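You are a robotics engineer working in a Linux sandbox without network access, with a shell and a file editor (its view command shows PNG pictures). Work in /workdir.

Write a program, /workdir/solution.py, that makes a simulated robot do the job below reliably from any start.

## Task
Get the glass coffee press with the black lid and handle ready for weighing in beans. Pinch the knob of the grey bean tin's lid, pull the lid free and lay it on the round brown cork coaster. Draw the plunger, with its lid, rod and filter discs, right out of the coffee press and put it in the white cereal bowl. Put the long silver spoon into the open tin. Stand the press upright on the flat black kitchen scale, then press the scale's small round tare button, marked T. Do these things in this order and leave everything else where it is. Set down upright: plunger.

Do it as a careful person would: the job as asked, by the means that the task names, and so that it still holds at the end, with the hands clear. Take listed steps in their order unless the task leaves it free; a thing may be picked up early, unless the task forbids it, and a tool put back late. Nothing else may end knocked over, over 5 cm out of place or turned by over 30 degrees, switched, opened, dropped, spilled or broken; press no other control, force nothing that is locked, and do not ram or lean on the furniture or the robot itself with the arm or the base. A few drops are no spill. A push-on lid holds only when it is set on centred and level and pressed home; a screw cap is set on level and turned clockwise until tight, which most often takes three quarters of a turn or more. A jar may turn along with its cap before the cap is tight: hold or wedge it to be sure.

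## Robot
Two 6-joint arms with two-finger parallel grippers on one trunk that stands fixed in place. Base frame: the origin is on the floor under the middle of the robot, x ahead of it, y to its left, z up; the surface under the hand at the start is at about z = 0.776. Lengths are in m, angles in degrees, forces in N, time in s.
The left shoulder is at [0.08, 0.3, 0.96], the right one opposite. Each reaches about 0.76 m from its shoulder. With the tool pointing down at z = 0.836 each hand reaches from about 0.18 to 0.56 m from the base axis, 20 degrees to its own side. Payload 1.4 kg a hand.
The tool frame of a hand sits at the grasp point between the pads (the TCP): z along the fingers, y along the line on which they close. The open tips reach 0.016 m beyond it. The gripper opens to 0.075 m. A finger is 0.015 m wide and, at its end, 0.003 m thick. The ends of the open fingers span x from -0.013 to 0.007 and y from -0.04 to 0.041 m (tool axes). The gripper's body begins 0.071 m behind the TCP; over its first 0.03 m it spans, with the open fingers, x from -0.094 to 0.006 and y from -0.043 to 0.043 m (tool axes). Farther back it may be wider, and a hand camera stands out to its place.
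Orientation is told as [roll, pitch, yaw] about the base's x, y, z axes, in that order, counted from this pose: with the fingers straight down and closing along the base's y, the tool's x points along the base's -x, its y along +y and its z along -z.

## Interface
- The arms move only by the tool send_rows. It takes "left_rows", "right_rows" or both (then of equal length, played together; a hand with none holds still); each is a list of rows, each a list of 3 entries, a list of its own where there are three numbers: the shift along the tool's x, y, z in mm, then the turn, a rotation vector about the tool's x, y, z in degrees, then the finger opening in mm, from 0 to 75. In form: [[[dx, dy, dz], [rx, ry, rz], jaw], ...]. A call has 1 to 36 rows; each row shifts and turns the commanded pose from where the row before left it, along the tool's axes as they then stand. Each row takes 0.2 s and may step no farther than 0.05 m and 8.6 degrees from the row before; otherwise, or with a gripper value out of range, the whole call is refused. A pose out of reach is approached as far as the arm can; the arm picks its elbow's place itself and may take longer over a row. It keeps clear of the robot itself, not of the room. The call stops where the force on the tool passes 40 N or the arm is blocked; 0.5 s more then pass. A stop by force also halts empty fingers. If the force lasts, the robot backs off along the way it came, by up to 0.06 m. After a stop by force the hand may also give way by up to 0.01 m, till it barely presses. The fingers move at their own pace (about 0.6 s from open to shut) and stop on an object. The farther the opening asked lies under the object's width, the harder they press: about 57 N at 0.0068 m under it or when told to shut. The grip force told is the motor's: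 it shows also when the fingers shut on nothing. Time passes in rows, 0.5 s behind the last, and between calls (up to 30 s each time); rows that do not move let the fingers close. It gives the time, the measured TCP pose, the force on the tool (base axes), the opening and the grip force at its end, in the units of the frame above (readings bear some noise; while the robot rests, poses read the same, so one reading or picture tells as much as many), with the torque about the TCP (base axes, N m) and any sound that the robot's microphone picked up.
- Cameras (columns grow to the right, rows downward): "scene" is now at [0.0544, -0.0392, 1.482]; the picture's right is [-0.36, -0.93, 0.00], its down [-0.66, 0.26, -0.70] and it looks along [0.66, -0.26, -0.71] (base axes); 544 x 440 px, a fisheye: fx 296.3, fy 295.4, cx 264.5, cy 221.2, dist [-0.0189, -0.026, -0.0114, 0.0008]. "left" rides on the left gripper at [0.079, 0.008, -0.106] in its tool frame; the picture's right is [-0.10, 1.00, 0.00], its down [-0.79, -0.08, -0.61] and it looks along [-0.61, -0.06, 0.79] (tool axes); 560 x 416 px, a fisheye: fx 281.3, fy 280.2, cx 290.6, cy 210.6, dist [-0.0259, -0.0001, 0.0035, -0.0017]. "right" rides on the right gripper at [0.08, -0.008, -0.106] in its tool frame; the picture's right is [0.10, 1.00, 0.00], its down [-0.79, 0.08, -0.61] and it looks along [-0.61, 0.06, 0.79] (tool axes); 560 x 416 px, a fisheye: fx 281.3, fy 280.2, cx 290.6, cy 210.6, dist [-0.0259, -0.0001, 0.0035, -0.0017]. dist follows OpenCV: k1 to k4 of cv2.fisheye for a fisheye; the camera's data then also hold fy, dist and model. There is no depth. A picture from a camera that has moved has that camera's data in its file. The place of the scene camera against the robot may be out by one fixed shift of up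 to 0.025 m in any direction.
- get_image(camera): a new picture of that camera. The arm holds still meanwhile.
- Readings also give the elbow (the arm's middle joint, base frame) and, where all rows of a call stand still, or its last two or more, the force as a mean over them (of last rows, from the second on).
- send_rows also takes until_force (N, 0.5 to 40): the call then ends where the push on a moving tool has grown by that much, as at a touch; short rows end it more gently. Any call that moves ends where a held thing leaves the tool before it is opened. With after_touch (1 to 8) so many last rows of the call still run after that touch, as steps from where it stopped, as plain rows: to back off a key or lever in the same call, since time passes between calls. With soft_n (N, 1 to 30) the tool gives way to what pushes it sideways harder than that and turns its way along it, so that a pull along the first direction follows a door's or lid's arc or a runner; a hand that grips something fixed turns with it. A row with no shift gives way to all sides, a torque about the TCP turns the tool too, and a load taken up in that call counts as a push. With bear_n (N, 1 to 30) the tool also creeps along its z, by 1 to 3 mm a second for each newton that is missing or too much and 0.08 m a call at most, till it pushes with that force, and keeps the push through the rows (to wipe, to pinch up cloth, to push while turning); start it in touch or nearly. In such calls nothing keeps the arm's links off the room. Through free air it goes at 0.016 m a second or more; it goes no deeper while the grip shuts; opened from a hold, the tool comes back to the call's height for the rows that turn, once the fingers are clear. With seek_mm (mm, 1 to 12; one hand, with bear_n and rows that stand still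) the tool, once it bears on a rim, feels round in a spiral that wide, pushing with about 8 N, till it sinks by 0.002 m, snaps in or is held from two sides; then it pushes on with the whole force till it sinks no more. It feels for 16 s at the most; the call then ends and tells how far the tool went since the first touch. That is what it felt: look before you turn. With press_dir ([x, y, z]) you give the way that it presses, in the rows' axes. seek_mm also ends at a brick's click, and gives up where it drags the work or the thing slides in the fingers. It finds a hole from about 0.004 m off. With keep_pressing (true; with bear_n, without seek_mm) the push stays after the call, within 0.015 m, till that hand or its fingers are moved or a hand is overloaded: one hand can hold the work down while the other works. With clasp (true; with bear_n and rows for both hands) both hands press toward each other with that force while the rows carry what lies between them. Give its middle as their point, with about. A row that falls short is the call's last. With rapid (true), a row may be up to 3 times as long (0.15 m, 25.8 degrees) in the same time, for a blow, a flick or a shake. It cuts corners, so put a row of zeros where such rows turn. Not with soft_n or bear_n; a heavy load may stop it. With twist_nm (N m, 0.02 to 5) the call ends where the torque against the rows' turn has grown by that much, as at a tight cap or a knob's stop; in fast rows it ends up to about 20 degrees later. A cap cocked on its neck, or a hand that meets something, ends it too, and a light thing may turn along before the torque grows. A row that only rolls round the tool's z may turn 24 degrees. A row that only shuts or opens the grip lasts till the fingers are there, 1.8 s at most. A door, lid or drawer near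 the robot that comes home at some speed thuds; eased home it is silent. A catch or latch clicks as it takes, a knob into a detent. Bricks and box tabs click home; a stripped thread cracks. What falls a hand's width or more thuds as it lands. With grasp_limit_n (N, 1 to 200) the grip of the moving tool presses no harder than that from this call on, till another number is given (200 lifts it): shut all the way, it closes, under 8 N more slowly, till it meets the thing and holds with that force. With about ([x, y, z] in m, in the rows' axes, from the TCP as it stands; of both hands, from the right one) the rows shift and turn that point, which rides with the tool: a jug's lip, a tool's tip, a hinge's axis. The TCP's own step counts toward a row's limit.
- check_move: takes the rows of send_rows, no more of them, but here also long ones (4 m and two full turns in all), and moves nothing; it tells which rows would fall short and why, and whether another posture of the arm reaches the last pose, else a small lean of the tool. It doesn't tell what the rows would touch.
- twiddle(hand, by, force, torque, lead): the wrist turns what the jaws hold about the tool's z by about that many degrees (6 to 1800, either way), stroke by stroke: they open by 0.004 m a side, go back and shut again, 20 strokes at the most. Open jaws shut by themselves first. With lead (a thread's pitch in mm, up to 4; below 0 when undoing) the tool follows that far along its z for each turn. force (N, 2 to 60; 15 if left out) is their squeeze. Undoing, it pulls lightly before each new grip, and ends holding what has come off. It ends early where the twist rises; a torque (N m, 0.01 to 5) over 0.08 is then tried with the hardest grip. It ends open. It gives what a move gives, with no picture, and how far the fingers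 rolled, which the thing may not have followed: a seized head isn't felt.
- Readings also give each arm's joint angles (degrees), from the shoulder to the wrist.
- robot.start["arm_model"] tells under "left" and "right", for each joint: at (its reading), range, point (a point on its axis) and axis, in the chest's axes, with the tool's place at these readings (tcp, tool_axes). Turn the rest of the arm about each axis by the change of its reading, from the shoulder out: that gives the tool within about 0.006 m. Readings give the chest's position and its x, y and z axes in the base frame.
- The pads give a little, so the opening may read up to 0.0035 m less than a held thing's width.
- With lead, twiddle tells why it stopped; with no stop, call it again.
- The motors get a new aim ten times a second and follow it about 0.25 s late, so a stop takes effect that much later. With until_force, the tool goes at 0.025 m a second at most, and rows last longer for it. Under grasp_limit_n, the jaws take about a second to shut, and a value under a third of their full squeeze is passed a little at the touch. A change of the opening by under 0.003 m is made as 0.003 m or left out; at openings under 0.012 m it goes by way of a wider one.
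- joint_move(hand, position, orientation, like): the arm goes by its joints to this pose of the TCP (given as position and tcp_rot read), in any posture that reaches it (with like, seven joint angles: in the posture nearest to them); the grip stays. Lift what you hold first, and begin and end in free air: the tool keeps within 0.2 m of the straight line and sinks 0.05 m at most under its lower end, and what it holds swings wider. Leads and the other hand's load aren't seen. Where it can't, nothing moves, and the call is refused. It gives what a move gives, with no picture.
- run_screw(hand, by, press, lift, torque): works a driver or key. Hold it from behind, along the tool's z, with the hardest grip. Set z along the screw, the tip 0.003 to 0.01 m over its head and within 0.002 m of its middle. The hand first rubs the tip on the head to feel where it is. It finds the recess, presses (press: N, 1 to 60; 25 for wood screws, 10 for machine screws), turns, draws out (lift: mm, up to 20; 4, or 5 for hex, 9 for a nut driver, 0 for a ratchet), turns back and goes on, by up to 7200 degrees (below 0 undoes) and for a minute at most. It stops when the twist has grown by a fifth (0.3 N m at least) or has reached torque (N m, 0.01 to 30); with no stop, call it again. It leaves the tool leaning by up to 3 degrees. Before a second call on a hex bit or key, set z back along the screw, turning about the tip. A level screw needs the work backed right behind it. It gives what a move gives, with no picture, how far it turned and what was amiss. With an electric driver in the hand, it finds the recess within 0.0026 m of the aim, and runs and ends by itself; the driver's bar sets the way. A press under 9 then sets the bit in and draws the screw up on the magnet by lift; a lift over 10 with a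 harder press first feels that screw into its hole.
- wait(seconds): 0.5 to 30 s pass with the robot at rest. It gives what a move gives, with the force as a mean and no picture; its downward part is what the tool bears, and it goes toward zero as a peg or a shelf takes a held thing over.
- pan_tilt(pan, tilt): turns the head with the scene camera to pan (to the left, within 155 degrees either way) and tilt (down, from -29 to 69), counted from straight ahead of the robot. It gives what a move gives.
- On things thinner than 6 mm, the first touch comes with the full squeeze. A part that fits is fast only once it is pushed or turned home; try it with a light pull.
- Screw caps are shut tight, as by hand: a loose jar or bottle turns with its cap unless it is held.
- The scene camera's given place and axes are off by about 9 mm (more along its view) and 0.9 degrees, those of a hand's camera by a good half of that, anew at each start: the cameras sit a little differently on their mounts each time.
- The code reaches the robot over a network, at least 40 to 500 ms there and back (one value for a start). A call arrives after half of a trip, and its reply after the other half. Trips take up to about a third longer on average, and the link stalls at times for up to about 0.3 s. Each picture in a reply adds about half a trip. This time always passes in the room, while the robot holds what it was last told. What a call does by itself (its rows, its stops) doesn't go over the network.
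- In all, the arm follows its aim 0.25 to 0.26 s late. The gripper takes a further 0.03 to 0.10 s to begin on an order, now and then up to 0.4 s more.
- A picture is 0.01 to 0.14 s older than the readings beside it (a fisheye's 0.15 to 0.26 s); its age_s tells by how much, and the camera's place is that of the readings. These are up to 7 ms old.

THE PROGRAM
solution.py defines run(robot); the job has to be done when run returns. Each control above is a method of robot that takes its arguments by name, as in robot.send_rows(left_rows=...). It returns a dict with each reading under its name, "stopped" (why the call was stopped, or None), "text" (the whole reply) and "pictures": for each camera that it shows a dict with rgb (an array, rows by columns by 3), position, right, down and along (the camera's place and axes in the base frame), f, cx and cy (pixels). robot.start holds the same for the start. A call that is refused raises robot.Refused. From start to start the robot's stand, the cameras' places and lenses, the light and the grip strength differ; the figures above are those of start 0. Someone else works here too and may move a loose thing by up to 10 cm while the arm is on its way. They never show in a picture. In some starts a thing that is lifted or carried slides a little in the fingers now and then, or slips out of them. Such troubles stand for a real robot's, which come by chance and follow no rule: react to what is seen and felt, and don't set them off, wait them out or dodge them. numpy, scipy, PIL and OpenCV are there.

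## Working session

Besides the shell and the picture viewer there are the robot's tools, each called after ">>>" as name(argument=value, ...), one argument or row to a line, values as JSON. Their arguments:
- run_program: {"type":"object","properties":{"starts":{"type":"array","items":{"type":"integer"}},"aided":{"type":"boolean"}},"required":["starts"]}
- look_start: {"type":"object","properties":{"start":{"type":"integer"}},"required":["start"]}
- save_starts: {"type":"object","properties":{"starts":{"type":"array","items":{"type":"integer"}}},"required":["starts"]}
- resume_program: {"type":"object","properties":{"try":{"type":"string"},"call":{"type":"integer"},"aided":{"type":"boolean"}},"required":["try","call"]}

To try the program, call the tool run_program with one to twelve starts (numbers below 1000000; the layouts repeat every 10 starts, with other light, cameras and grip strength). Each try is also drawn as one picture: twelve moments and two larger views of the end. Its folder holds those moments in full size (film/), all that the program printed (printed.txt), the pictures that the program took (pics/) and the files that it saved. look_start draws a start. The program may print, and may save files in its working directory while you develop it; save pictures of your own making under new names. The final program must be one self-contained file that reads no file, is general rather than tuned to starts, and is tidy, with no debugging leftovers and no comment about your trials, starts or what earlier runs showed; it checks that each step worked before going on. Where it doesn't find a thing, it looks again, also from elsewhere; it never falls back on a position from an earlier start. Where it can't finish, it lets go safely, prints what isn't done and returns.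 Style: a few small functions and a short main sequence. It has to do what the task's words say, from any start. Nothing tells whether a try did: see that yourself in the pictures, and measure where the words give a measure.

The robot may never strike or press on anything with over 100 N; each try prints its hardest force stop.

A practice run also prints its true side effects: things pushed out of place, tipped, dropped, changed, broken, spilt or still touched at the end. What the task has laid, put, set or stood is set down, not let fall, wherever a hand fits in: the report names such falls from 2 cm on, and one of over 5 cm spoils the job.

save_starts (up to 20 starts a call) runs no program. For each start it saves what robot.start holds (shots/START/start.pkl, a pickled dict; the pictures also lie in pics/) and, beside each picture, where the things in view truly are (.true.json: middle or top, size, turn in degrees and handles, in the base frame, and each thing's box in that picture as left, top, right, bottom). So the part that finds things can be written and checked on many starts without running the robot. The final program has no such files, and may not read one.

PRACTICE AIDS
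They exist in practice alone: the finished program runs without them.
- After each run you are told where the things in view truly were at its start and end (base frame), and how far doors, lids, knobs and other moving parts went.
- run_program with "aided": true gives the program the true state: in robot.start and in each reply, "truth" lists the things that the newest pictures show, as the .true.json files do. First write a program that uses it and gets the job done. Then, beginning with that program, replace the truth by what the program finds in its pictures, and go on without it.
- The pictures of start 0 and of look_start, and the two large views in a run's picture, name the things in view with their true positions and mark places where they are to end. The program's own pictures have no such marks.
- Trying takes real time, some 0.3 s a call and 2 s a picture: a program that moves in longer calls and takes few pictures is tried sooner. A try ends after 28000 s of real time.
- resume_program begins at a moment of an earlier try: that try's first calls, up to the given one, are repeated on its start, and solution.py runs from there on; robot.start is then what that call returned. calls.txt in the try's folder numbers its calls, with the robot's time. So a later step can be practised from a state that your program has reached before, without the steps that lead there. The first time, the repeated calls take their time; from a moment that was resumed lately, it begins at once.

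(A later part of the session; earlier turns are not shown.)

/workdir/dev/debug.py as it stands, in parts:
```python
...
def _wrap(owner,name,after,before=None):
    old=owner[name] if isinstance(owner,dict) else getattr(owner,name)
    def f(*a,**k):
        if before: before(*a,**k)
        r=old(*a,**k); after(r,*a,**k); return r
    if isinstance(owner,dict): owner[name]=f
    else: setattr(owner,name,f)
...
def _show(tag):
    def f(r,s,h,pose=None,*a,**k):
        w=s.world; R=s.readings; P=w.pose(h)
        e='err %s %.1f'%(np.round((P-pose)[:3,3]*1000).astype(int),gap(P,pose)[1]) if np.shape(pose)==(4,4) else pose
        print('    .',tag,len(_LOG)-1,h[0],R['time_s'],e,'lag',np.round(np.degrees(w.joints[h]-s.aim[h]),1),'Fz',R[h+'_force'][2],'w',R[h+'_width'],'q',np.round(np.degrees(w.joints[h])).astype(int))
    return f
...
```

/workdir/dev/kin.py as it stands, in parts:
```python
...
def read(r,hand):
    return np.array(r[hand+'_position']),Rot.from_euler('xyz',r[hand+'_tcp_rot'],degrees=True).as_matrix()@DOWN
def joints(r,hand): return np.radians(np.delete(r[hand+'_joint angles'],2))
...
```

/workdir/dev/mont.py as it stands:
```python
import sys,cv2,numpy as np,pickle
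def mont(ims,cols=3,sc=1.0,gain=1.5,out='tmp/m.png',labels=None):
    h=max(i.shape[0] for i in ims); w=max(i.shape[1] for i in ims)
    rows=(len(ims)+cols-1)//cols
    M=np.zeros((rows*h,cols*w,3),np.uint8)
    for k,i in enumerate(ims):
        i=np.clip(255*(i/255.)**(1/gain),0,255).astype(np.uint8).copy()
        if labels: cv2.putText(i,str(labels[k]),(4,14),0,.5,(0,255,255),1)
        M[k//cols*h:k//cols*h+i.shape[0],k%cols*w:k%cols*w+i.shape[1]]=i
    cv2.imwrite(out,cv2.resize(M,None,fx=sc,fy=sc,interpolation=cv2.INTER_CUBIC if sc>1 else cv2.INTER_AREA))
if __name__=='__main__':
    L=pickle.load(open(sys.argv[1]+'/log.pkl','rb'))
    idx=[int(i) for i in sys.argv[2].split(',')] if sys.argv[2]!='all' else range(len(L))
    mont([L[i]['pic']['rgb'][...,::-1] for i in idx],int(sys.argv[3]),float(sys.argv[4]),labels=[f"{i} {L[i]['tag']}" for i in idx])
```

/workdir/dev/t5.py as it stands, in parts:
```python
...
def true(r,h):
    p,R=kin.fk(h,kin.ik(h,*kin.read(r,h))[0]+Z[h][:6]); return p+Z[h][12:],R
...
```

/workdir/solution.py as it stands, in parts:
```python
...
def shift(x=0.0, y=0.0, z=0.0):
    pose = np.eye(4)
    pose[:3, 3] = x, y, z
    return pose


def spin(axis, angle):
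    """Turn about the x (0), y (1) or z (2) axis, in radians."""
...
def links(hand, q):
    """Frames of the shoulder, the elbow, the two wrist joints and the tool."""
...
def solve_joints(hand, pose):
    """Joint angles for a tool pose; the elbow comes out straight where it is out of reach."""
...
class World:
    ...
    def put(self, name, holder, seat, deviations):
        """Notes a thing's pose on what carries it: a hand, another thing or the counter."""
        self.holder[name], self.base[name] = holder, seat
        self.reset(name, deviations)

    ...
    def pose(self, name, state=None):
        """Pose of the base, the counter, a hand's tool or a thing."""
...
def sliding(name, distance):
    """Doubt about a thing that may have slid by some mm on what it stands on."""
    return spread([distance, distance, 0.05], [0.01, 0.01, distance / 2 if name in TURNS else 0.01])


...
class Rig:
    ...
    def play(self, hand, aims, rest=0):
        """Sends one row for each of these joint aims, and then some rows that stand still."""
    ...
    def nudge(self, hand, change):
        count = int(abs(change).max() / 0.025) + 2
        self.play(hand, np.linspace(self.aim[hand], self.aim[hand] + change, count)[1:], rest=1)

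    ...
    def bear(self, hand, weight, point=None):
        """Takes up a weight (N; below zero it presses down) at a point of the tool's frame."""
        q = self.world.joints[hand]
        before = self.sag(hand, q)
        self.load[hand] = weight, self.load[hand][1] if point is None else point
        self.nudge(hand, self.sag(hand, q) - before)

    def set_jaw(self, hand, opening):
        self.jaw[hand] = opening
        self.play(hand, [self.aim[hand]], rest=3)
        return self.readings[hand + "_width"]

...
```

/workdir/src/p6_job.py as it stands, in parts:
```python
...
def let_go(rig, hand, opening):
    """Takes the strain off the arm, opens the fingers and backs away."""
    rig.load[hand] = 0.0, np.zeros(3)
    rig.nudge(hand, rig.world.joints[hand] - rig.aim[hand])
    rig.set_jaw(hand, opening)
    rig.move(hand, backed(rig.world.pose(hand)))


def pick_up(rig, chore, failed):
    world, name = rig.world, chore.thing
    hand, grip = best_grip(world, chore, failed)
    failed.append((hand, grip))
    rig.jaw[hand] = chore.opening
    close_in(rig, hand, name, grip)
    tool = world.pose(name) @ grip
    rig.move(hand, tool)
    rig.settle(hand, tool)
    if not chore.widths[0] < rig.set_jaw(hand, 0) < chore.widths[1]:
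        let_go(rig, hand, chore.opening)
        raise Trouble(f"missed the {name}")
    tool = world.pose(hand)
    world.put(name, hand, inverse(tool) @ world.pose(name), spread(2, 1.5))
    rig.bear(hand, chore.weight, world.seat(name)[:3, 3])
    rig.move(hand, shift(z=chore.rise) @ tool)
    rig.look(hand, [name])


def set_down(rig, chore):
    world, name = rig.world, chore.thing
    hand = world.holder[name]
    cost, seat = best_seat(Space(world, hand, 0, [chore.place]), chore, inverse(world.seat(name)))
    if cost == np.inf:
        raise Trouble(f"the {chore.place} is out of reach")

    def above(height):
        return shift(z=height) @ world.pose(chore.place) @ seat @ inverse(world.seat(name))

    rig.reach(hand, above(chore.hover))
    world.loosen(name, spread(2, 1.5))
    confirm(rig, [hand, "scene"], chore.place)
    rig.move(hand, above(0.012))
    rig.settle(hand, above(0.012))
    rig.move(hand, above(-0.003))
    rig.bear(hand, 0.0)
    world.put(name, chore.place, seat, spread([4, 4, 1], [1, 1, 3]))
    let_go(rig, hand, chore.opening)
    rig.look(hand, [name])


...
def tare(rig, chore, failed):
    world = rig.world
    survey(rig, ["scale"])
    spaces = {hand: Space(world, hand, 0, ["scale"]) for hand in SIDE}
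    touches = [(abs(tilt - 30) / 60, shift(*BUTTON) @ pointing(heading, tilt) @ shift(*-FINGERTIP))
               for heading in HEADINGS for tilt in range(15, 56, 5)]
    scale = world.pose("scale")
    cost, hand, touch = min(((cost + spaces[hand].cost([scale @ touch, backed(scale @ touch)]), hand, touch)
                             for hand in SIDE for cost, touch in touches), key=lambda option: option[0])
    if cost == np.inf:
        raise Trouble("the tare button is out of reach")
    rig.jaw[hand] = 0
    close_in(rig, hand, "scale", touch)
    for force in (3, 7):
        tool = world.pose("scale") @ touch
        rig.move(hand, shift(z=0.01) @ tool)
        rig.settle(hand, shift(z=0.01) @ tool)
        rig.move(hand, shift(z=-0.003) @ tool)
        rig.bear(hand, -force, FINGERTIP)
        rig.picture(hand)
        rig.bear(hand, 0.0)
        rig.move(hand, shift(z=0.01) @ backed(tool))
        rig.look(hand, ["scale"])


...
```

View /workdir/start0/pics/000_scene.png

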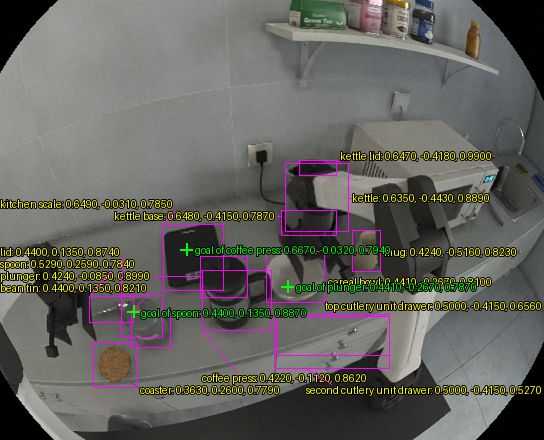

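```bash
cd /workdir && cat > /tmp/a.py <<'E'
import sys; sys.path.insert(0,'dev')
from mont import *
ims=[cv2.imread(f'runs/012_start3/pics/{n}_scene.png') for n in ('010','073')]
import glob
f=sorted(glob.glob('runs/012_start5/pics/*scene.png')); print(f)
ims+=[cv2.imread(x) for x in (f[1],f[-3])]
mont(ims,2,1.7)
E
python /tmp/a.py; cat runs/012_start3/pics/073_scene.json; ls runs/013_start5
```

```text
['runs/012_start5/pics/000_scene.png', 'runs/012_start5/pics/010_scene.png', 'runs/012_start5/pics/029_scene.png', 'runs/012_start5/pics/042_scene.png', 'runs/012_start5/pics/060_scene.png', 'runs/012_start5/pics/074_scene.png', 'runs/012_start5/pics/076_scene.png', 'runs/012_start5/pics/078_scene.png']
{"position": [0.0523, -0.0043, 1.4698], "right": [-0.044, -0.999, 0.0], "down": [-0.7867, 0.0346, -0.6164], "along": [0.6158, -0.0271, -0.7874], "f": 296.3, "cx": 264.5, "cy": 221.2, "fy": 295.4, "dist": [-0.0189, -0.026, -0.0114, 0.0008], "model": "fisheye", "age_s": 0.227}calls.txt
film
film.png
out.txt
pics
printed.txt
solution.py
```

View /workdir/tmp/m.png

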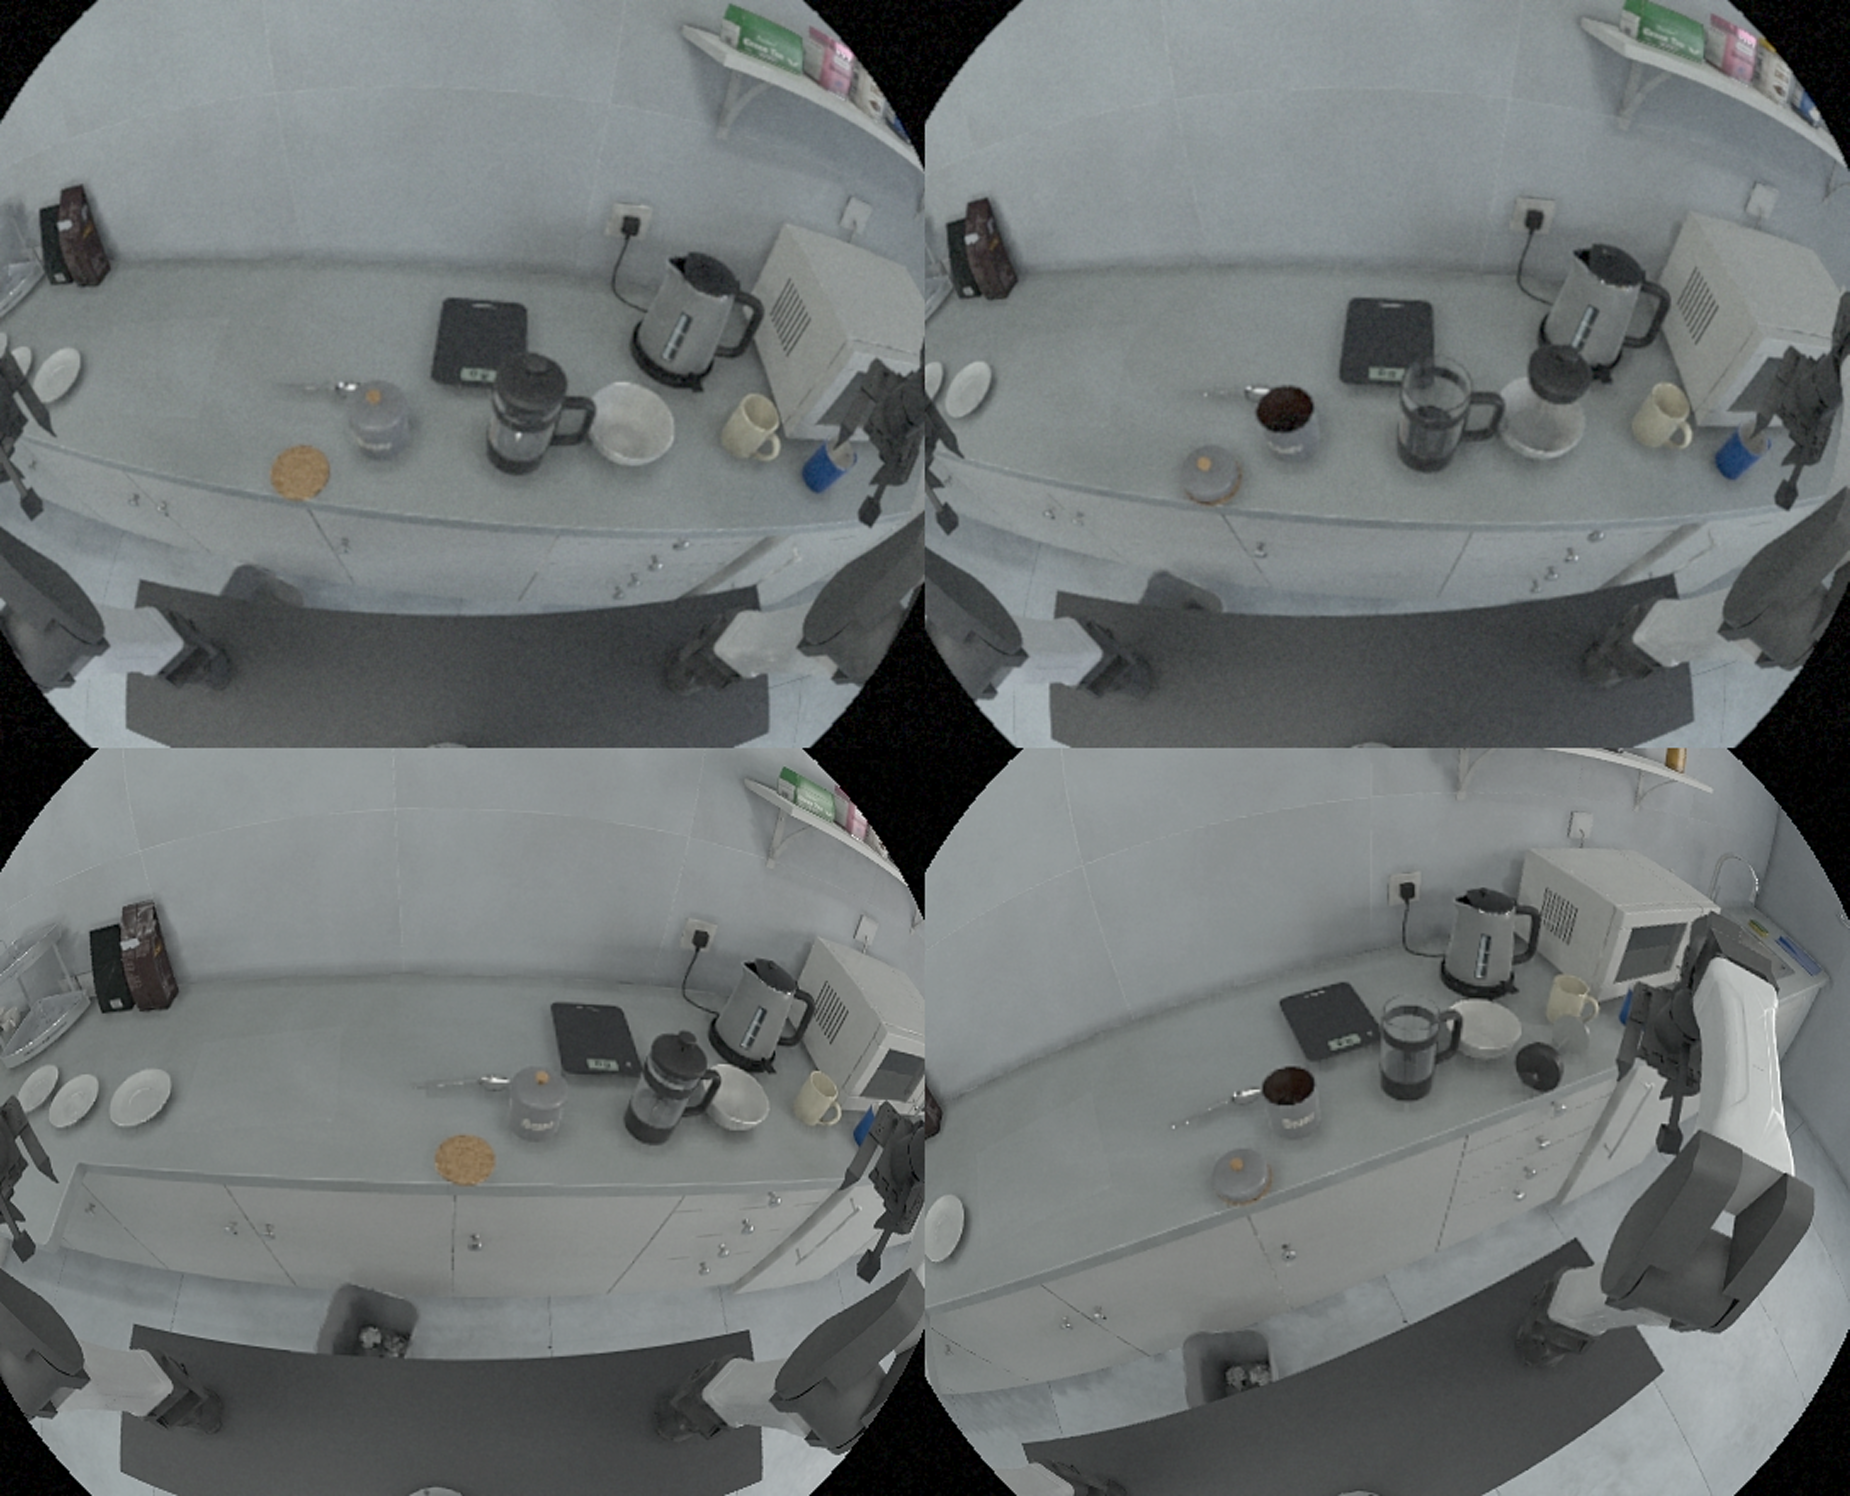

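```bash
cd /workdir && python - <<'E'
s=open('src/p6_job.py').read()
s=s.replace('''    rig.nudge(hand, rig.world.joints[hand] - rig.aim[hand])
    rig.set_jaw(hand, opening)
''','''    rig.nudge(hand, rig.world.joints[hand] - rig.aim[hand])
    width = max(1000 * rig.readings[hand + "_width"], 12)
    for stage in (width + 0.5, width + 4, opening):
        rig.set_jaw(hand, min(stage, opening))
''')
s=s.replace('''def pick_up(''','''def bed_in(rig, hand):
    """Presses the held thing down while circling, so that it slides to the lowest place of a hollow."""
    rig.bear(hand, -2.5)
    aim, turns = links(hand, rig.aim[hand])[-1], np.linspace(0, 8 * np.pi, 33)[1:]
    offsets = 0.009 * np.sin(turns / 8) * [np.cos(turns), np.sin(turns)]
    rig.play(hand, [solve_joints(hand, shift(x, y) @ aim) for x, y in offsets.T], rest=1)


def pick_up(''')
s=s.replace('''    rig.bear(hand, 0.0)
    world.put(name, chore.place''','''    if name == "plunger":
        bed_in(rig, hand)
    rig.bear(hand, 0.0)
    world.put(name, chore.place''')
s=s.replace("for force in (3, 7):","for force in (3, 7, 14):")
open('src/p6_job.py','w').write(s)
E
cat > dev/aid_spoon.py <<'E'

# stand-in: spoon from truth
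def _spoon_true(world):
    t=_TRUTH['spoon']; k=_TRUTH['bean tin']
    off=world.pose('tin')[:2,3]-np.array(k['centre'][:2])
    world.put('spoon','counter',shift(*(np.array(t['centre'][:2])+off))@spin(2,np.radians(t['yaw'])),sliding('spoon',3))
_loc=locate
def locate(world,view,name):
    if name=='spoon': _spoon_true(world)
    else: _loc(world,view,name)
_fs=follow_spoon
def follow_spoon(world,view):
    _fs(world,view); _spoon_true(world); return True
E
cat >> dev/debug.py <<'E'
import copy
_WORLDS=[]
_wrap(Rig,'look',lambda r,s,c,*a:_LOG[-1][1].__setitem__('world',copy.deepcopy(s.world.__dict__)))
_wrap(_G,'bed_in',_show('bed_in'))
E
python - <<'E'
import json
for t in json.load(open('/workdir/shots/3/pics/000_scene.true.json'))['things']:
    if t['name'] in('spoon','kitchen scale'): print(t)
E
grep -n "spoon" dev/e7.py dev/e5.py | head -8; cat src/p*.py dev/debug.py dev/aid_spoon.py > solution.py; python -c "import solution"
```

```text
{'name': 'spoon', 'centre': [0.564, 0.233, 0.777], 'size': [0.189, 0.039, 0.018], 'yaw': -96.0, 'tilt': 0, 'foot_top_z': [0.769, 0.786], 'handles': [[0.567, 0.259, 0.777]], 'box': [250, 112, 296, 132]}
{'name': 'kitchen scale', 'centre': [0.676, -0.06, 0.778], 'size': [0.17, 0.22, 0.018], 'yaw': -96.0, 'tilt': 0, 'foot_top_z': [0.769, 0.787], 'box': [337, 94, 407, 158]}
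dev/e7.py:13:    def G(): return w.pose('spoon')@shift(-.055,0,.019)@pointing(180,0)
dev/e7.py:14:    b.jaw[h]=40; b.swing(h,G()@shift(.06,0,-.16)); b.look(h,'spoon far'); b.straight(h,G()@shift(z=-.05)); b.look(h,'spoon near')
dev/e7.py:15:    g=G(); b.straight(h,g,.008); b.settle(h,g,n=1); b.pic(h,'at'); b.grip(h,0); b.pic(h,'shut'); b.pic('scene'); b.tr('spoon')
dev/e7.py:16:    g=w.pose(h); rel=inverse(w.pose('spoon'))@g
dev/e7.py:17:    b.straight(h,shift(z=.15)@g); b.pic(h,'up'); b.pic('scene','up'); b.tr('spoon')
dev/e7.py:20:    b.swing(h,S(.15,60,0)); b.pic(h,'over'); b.pic('scene','over'); b.tr('spoon')
dev/e7.py:22:        b.straight(h,S(z,60,o),.005); b.pic('scene','in'); b.tr('spoon')
dev/e7.py:23:    b.pic(h,'in'); relax(b,h); b.grip(h,40); b.straight(h,w.pose(h)@shift(z=-.1)); b.pic(h,'off'); b.tr('spoon','bean tin')
```

>>> run_program(
  starts=[3,5,1,12],
  aided=true,
)

```text
start 3: the program ran to its end; ended at 322 s after 182 calls; force stops 0; side effects: none; picture: runs/014_start3/film.png
truly, at the start (base frame, m): bean tin middle [0.472, 0.111, 0.814], turned -96.0 degrees; plunger middle [0.451, -0.108, 0.892], turned -96.0 degrees; cereal bowl middle [0.463, -0.29, 0.803], turned -96.0 degrees; spoon middle [0.564, 0.233, 0.777], turned -96.0 degrees; coffee press middle [0.448, -0.135, 0.855], turned -96.0 degrees; kitchen scale pan top [0.694, -0.062, 0.787], turned -96.0 degrees; kitchen scale tare button middle [0.585, -0.106, 0.788], slid to -0.0 (shut 0.0, open 0.002); coaster middle [0.399, 0.239, 0.772], turned -96.0 degrees; lid middle [0.472, 0.111, 0.867], turned -96.0 degrees; mug middle [0.438, -0.539, 0.816], turned -156.0 degrees; top cutlery unit drawer middle [0.517, -0.44, 0.649], slid to 0.0 (shut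 0.0, open 0.437); kettle middle [0.651, -0.472, 0.882], turned -116.0 degrees; kettle lid middle [0.664, -0.447, 0.983], turned to -0.0 degrees (shut 0.0, open 82.0); kettle base middle [0.665, -0.444, 0.78], turned -116.0 degrees; kitchen scale middle [0.676, -0.06, 0.778], turned -96.0 degrees; second cutlery unit drawer middle [0.517, -0.44, 0.52], slid to 0.0 (shut 0.0, open 0.437)
truly, at the end (base frame, m): bean tin middle [0.472, 0.109, 0.814], turned -95.0 degrees; plunger middle [0.464, -0.291, 0.885], turned -119.0 degrees; cereal bowl middle [0.463, -0.29, 0.803], turned -96.0 degrees; spoon middle [0.5, 0.102, 0.845], turned 177.0 degrees; coffee press middle [0.699, -0.085, 0.873], turned -85.0 degrees; kitchen scale tare button middle [0.585, -0.106, 0.788], slid to -0.0 (shut 0.0, open 0.002); mug middle [0.438, -0.539, 0.816], turned -156.0 degrees; mug middle [0.36, -0.72, 0.816], turned -96.0 degrees; microwave door middle [0.444, -0.82, 0.91], turned to 0.0 degrees (shut 0.0, open 100.0); kettle switch middle [0.554, -0.452, 0.807], turned to 0.0 degrees (shut 0.0, open 14.0); lid middle [0.403, 0.24, 0.796], turned -75.0 degrees; coaster middle [0.4, 0.238, 0.772], turned -96.0 degrees; kettle lid middle [0.664, -0.447, 0.983], turned to -0.0 degrees (shut 0.0, open 82.0)
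truly, parts that move: kitchen scale tare button slides from 0 (shut) to 2 (open) mm: -0 at the start, -0 to 2 on the way, -0 at the end; top cutlery unit drawer slides from 0 (shut) to 437 (open) mm: 0 at the start, 0 to 0 on the way, 0 at the end; kettle lid turns from 0 (shut) to 82 (open) degrees: -0 at the start, -0 to -0 on the way, -0 at the end; second cutlery unit drawer slides from 0 (shut) to 437 (open) mm: 0 at the start, 0 to 0 on the way, 0 at the end; microwave door turns from 0 (shut) to 100 (open) degrees: 0 at the start, 0 to 0 on the way, 0 at the end; kettle switch turns from 0 (shut) to 14 (open) degrees: 0 at the start, 0 to 0 on the way, 0 at the end

start 5: the program ran to its end; ended at 250 s after 154 calls; force stops 0; side effects: none; picture: runs/014_start5/film.png
truly, at the start (base frame, m): bean tin middle [0.591, -0.162, 0.827], turned -91.0 degrees; plunger middle [0.586, -0.382, 0.905], turned -91.0 degrees; cereal bowl middle [0.612, -0.563, 0.816], turned -91.0 degrees; spoon middle [0.674, -0.034, 0.791], turned -91.0 degrees; coffee press middle [0.585, -0.409, 0.869], turned -91.0 degrees; kitchen scale pan top [0.825, -0.317, 0.8], turned -91.0 degrees; lid middle [0.591, -0.162, 0.88], turned -91.0 degrees; coaster middle [0.508, -0.04, 0.785], turned -91.0 degrees; clear plastic bag middle [0.702, 0.365, 0.783], its own corners [[0.558, 0.511, 0.784], [0.591, 0.188, 0.783], [0.847, 0.214, 0.785], [0.815, 0.537, 0.784]], 100% lying open; kitchen scale middle [0.807, -0.317, 0.791], turned -91.0 degrees; saucer middle [0.64, 0.632, 0.793], turned -11.0 degrees
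truly, at the end (base frame, m): bean tin middle [0.6, -0.158, 0.827], turned -93.0 degrees; plunger middle [0.615, -0.564, 0.898], turned -109.0 degrees; cereal bowl middle [0.612, -0.563, 0.816], turned -91.0 degrees; spoon middle [0.624, -0.147, 0.858], turned -150.0 degrees; coffee press middle [0.804, -0.346, 0.887], turned -102.0 degrees; kitchen scale pan top [0.825, -0.317, 0.8], turned -91.0 degrees; kitchen scale tare button middle [0.72, -0.37, 0.801], slid to -0.0 (shut 0.0, open 0.002)
truly, parts that move: kitchen scale tare button slides from 0 (shut) to 2 (open) mm: -0 at the start, -0 to 2 on the way, -0 at the end; kettle switch turns from 0 (shut) to 14 (open) degrees: 0 at the start, 0 to 0 on the way, 0 at the end; kettle lid turns from 0 (shut) to 82 (open) degrees: -0 at the start, -0 to -0 on the way, -0 at the end; top cutlery unit drawer slides from 0 (shut) to 437 (open) mm: 0 at the start, 0 to 0 on the way, 0 at the end; second cutlery unit drawer slides from 0 (shut) to 437 (open) mm: 0 at the start, 0 to 0 on the way, 0 at the end

start 1: the program ran to its end; ended at 294 s after 166 calls; force stops 0; side effects: none; picture: runs/014_start1/film.png
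truly, at the start (base frame, m): bean tin middle [0.505, 0.067, 0.824], turned -95.0 degrees; plunger middle [0.487, -0.153, 0.903], turned -95.0 degrees; cereal bowl middle [0.501, -0.335, 0.813], turned -95.0 degrees; spoon middle [0.596, 0.189, 0.788], turned -95.0 degrees; coffee press middle [0.485, -0.179, 0.866], turned -95.0 degrees; kitchen scale pan top [0.73, -0.103, 0.797], turned -95.0 degrees; coaster middle [0.431, 0.193, 0.782], turned -95.0 degrees; lid middle [0.505, 0.067, 0.877], turned -95.0 degrees; kettle switch middle [0.595, -0.495, 0.817], turned to 0.0 degrees (shut 0.0, open 14.0); mug middle [0.48, -0.584, 0.827], turned -155.0 degrees; top cutlery unit drawer middle [0.558, -0.483, 0.66], slid to 0.0 (shut 0.0, open 0.437); kettle middle [0.692, -0.514, 0.893], turned -115.0 degrees; kettle base middle [0.706, -0.486, 0.791], turned -115.0 degrees; kettle lid middle [0.705, -0.489, 0.994], turned to -0.0 degrees (shut 0.0, open 82.0); kitchen scale middle [0.712, -0.102, 0.788], turned -95.0 degrees; clear plastic bag middle [0.65, 0.586, 0.78], its own corners [[0.515, 0.741, 0.781], [0.527, 0.416, 0.781], [0.785, 0.426, 0.782], [0.772, 0.75, 0.781]], 100% lying open
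truly, at the end (base frame, m): bean tin middle [0.505, 0.068, 0.824], turned -95.0 degrees; plunger middle [0.504, -0.334, 0.896], turned -119.0 degrees; cereal bowl middle [0.501, -0.335, 0.813], turned -95.0 degrees; spoon middle [0.532, 0.066, 0.855], turned 176.0 degrees; coffee press middle [0.737, -0.129, 0.884], turned -84.0 degrees; kitchen scale pan top [0.73, -0.103, 0.797], turned -95.0 degrees; kitchen scale tare button middle [0.622, -0.149, 0.798], slid to -0.0 (shut 0.0, open 0.002); mug middle [0.48, -0.584, 0.827], turned -155.0 degrees; mug middle [0.405, -0.766, 0.827], turned -95.0 degrees; kettle switch middle [0.595, -0.495, 0.817], turned to 0.0 degrees (shut 0.0, open 14.0)
truly, parts that move: kettle switch turns from 0 (shut) to 14 (open) degrees: 0 at the start, 0 to 0 on the way, 0 at the end; top cutlery unit drawer slides from 0 (shut) to 437 (open) mm: 0 at the start, 0 to 0 on the way, 0 at the end; kettle lid turns from 0 (shut) to 82 (open) degrees: -0 at the start, -0 to -0 on the way, -0 at the end; second cutlery unit drawer slides from 0 (shut) to 437 (open) mm: 0 at the start, 0 to 0 on the way, 0 at the end; kitchen scale tare button slides from 0 (shut) to 2 (open) mm: -0 at the start, -0 to 2 on the way, -0 at the end

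start 12: the program ran to its end; ended at 157 s after 78 calls; force stops 0; side effects: none; picture: runs/014_start12/film.png
truly, at the start (base frame, m): bean tin middle [0.252, 0.597, 0.828], turned -4.0 degrees; plunger middle [0.471, 0.58, 0.906], turned -4.0 degrees; cereal bowl middle [0.653, 0.597, 0.817], turned -4.0 degrees; spoon middle [0.129, 0.687, 0.792], turned -4.0 degrees; coffee press middle [0.498, 0.578, 0.869], turned -4.0 degrees; kitchen scale pan top [0.42, 0.823, 0.801], turned -4.0 degrees; kitchen scale tare button middle [0.467, 0.715, 0.802], slid to -0.0 (shut 0.0, open 0.002); lid middle [0.252, 0.597, 0.881], turned -4.0 degrees; coaster middle [0.126, 0.522, 0.786], turned -4.0 degrees; kitchen scale middle [0.418, 0.805, 0.792], turned -4.0 degrees
truly, at the end (base frame, m): bean tin middle [0.253, 0.596, 0.828], turned -4.0 degrees; plunger middle [0.471, 0.58, 0.906], turned -4.0 degrees; cereal bowl middle [0.653, 0.597, 0.817], turned -4.0 degrees; spoon middle [0.129, 0.687, 0.792], turned -4.0 degrees; coffee press middle [0.498, 0.578, 0.869], turned -4.0 degrees; kitchen scale pan top [0.42, 0.823, 0.801], turned -4.0 degrees; lid middle [0.127, 0.523, 0.811], turned 6.0 degrees; coaster middle [0.127, 0.522, 0.786], turned -4.0 degrees; clear plastic bag middle [-0.268, 0.737, 0.784], its own corners [[-0.422, 0.601, 0.785], [-0.098, 0.616, 0.784], [-0.11, 0.873, 0.786], [-0.434, 0.858, 0.785]], 100% lying open
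truly, parts that move: kitchen scale tare button slides from 0 (shut) to 2 (open) mm: -0 at the start, -0 to -0 on the way, -0 at the end
```

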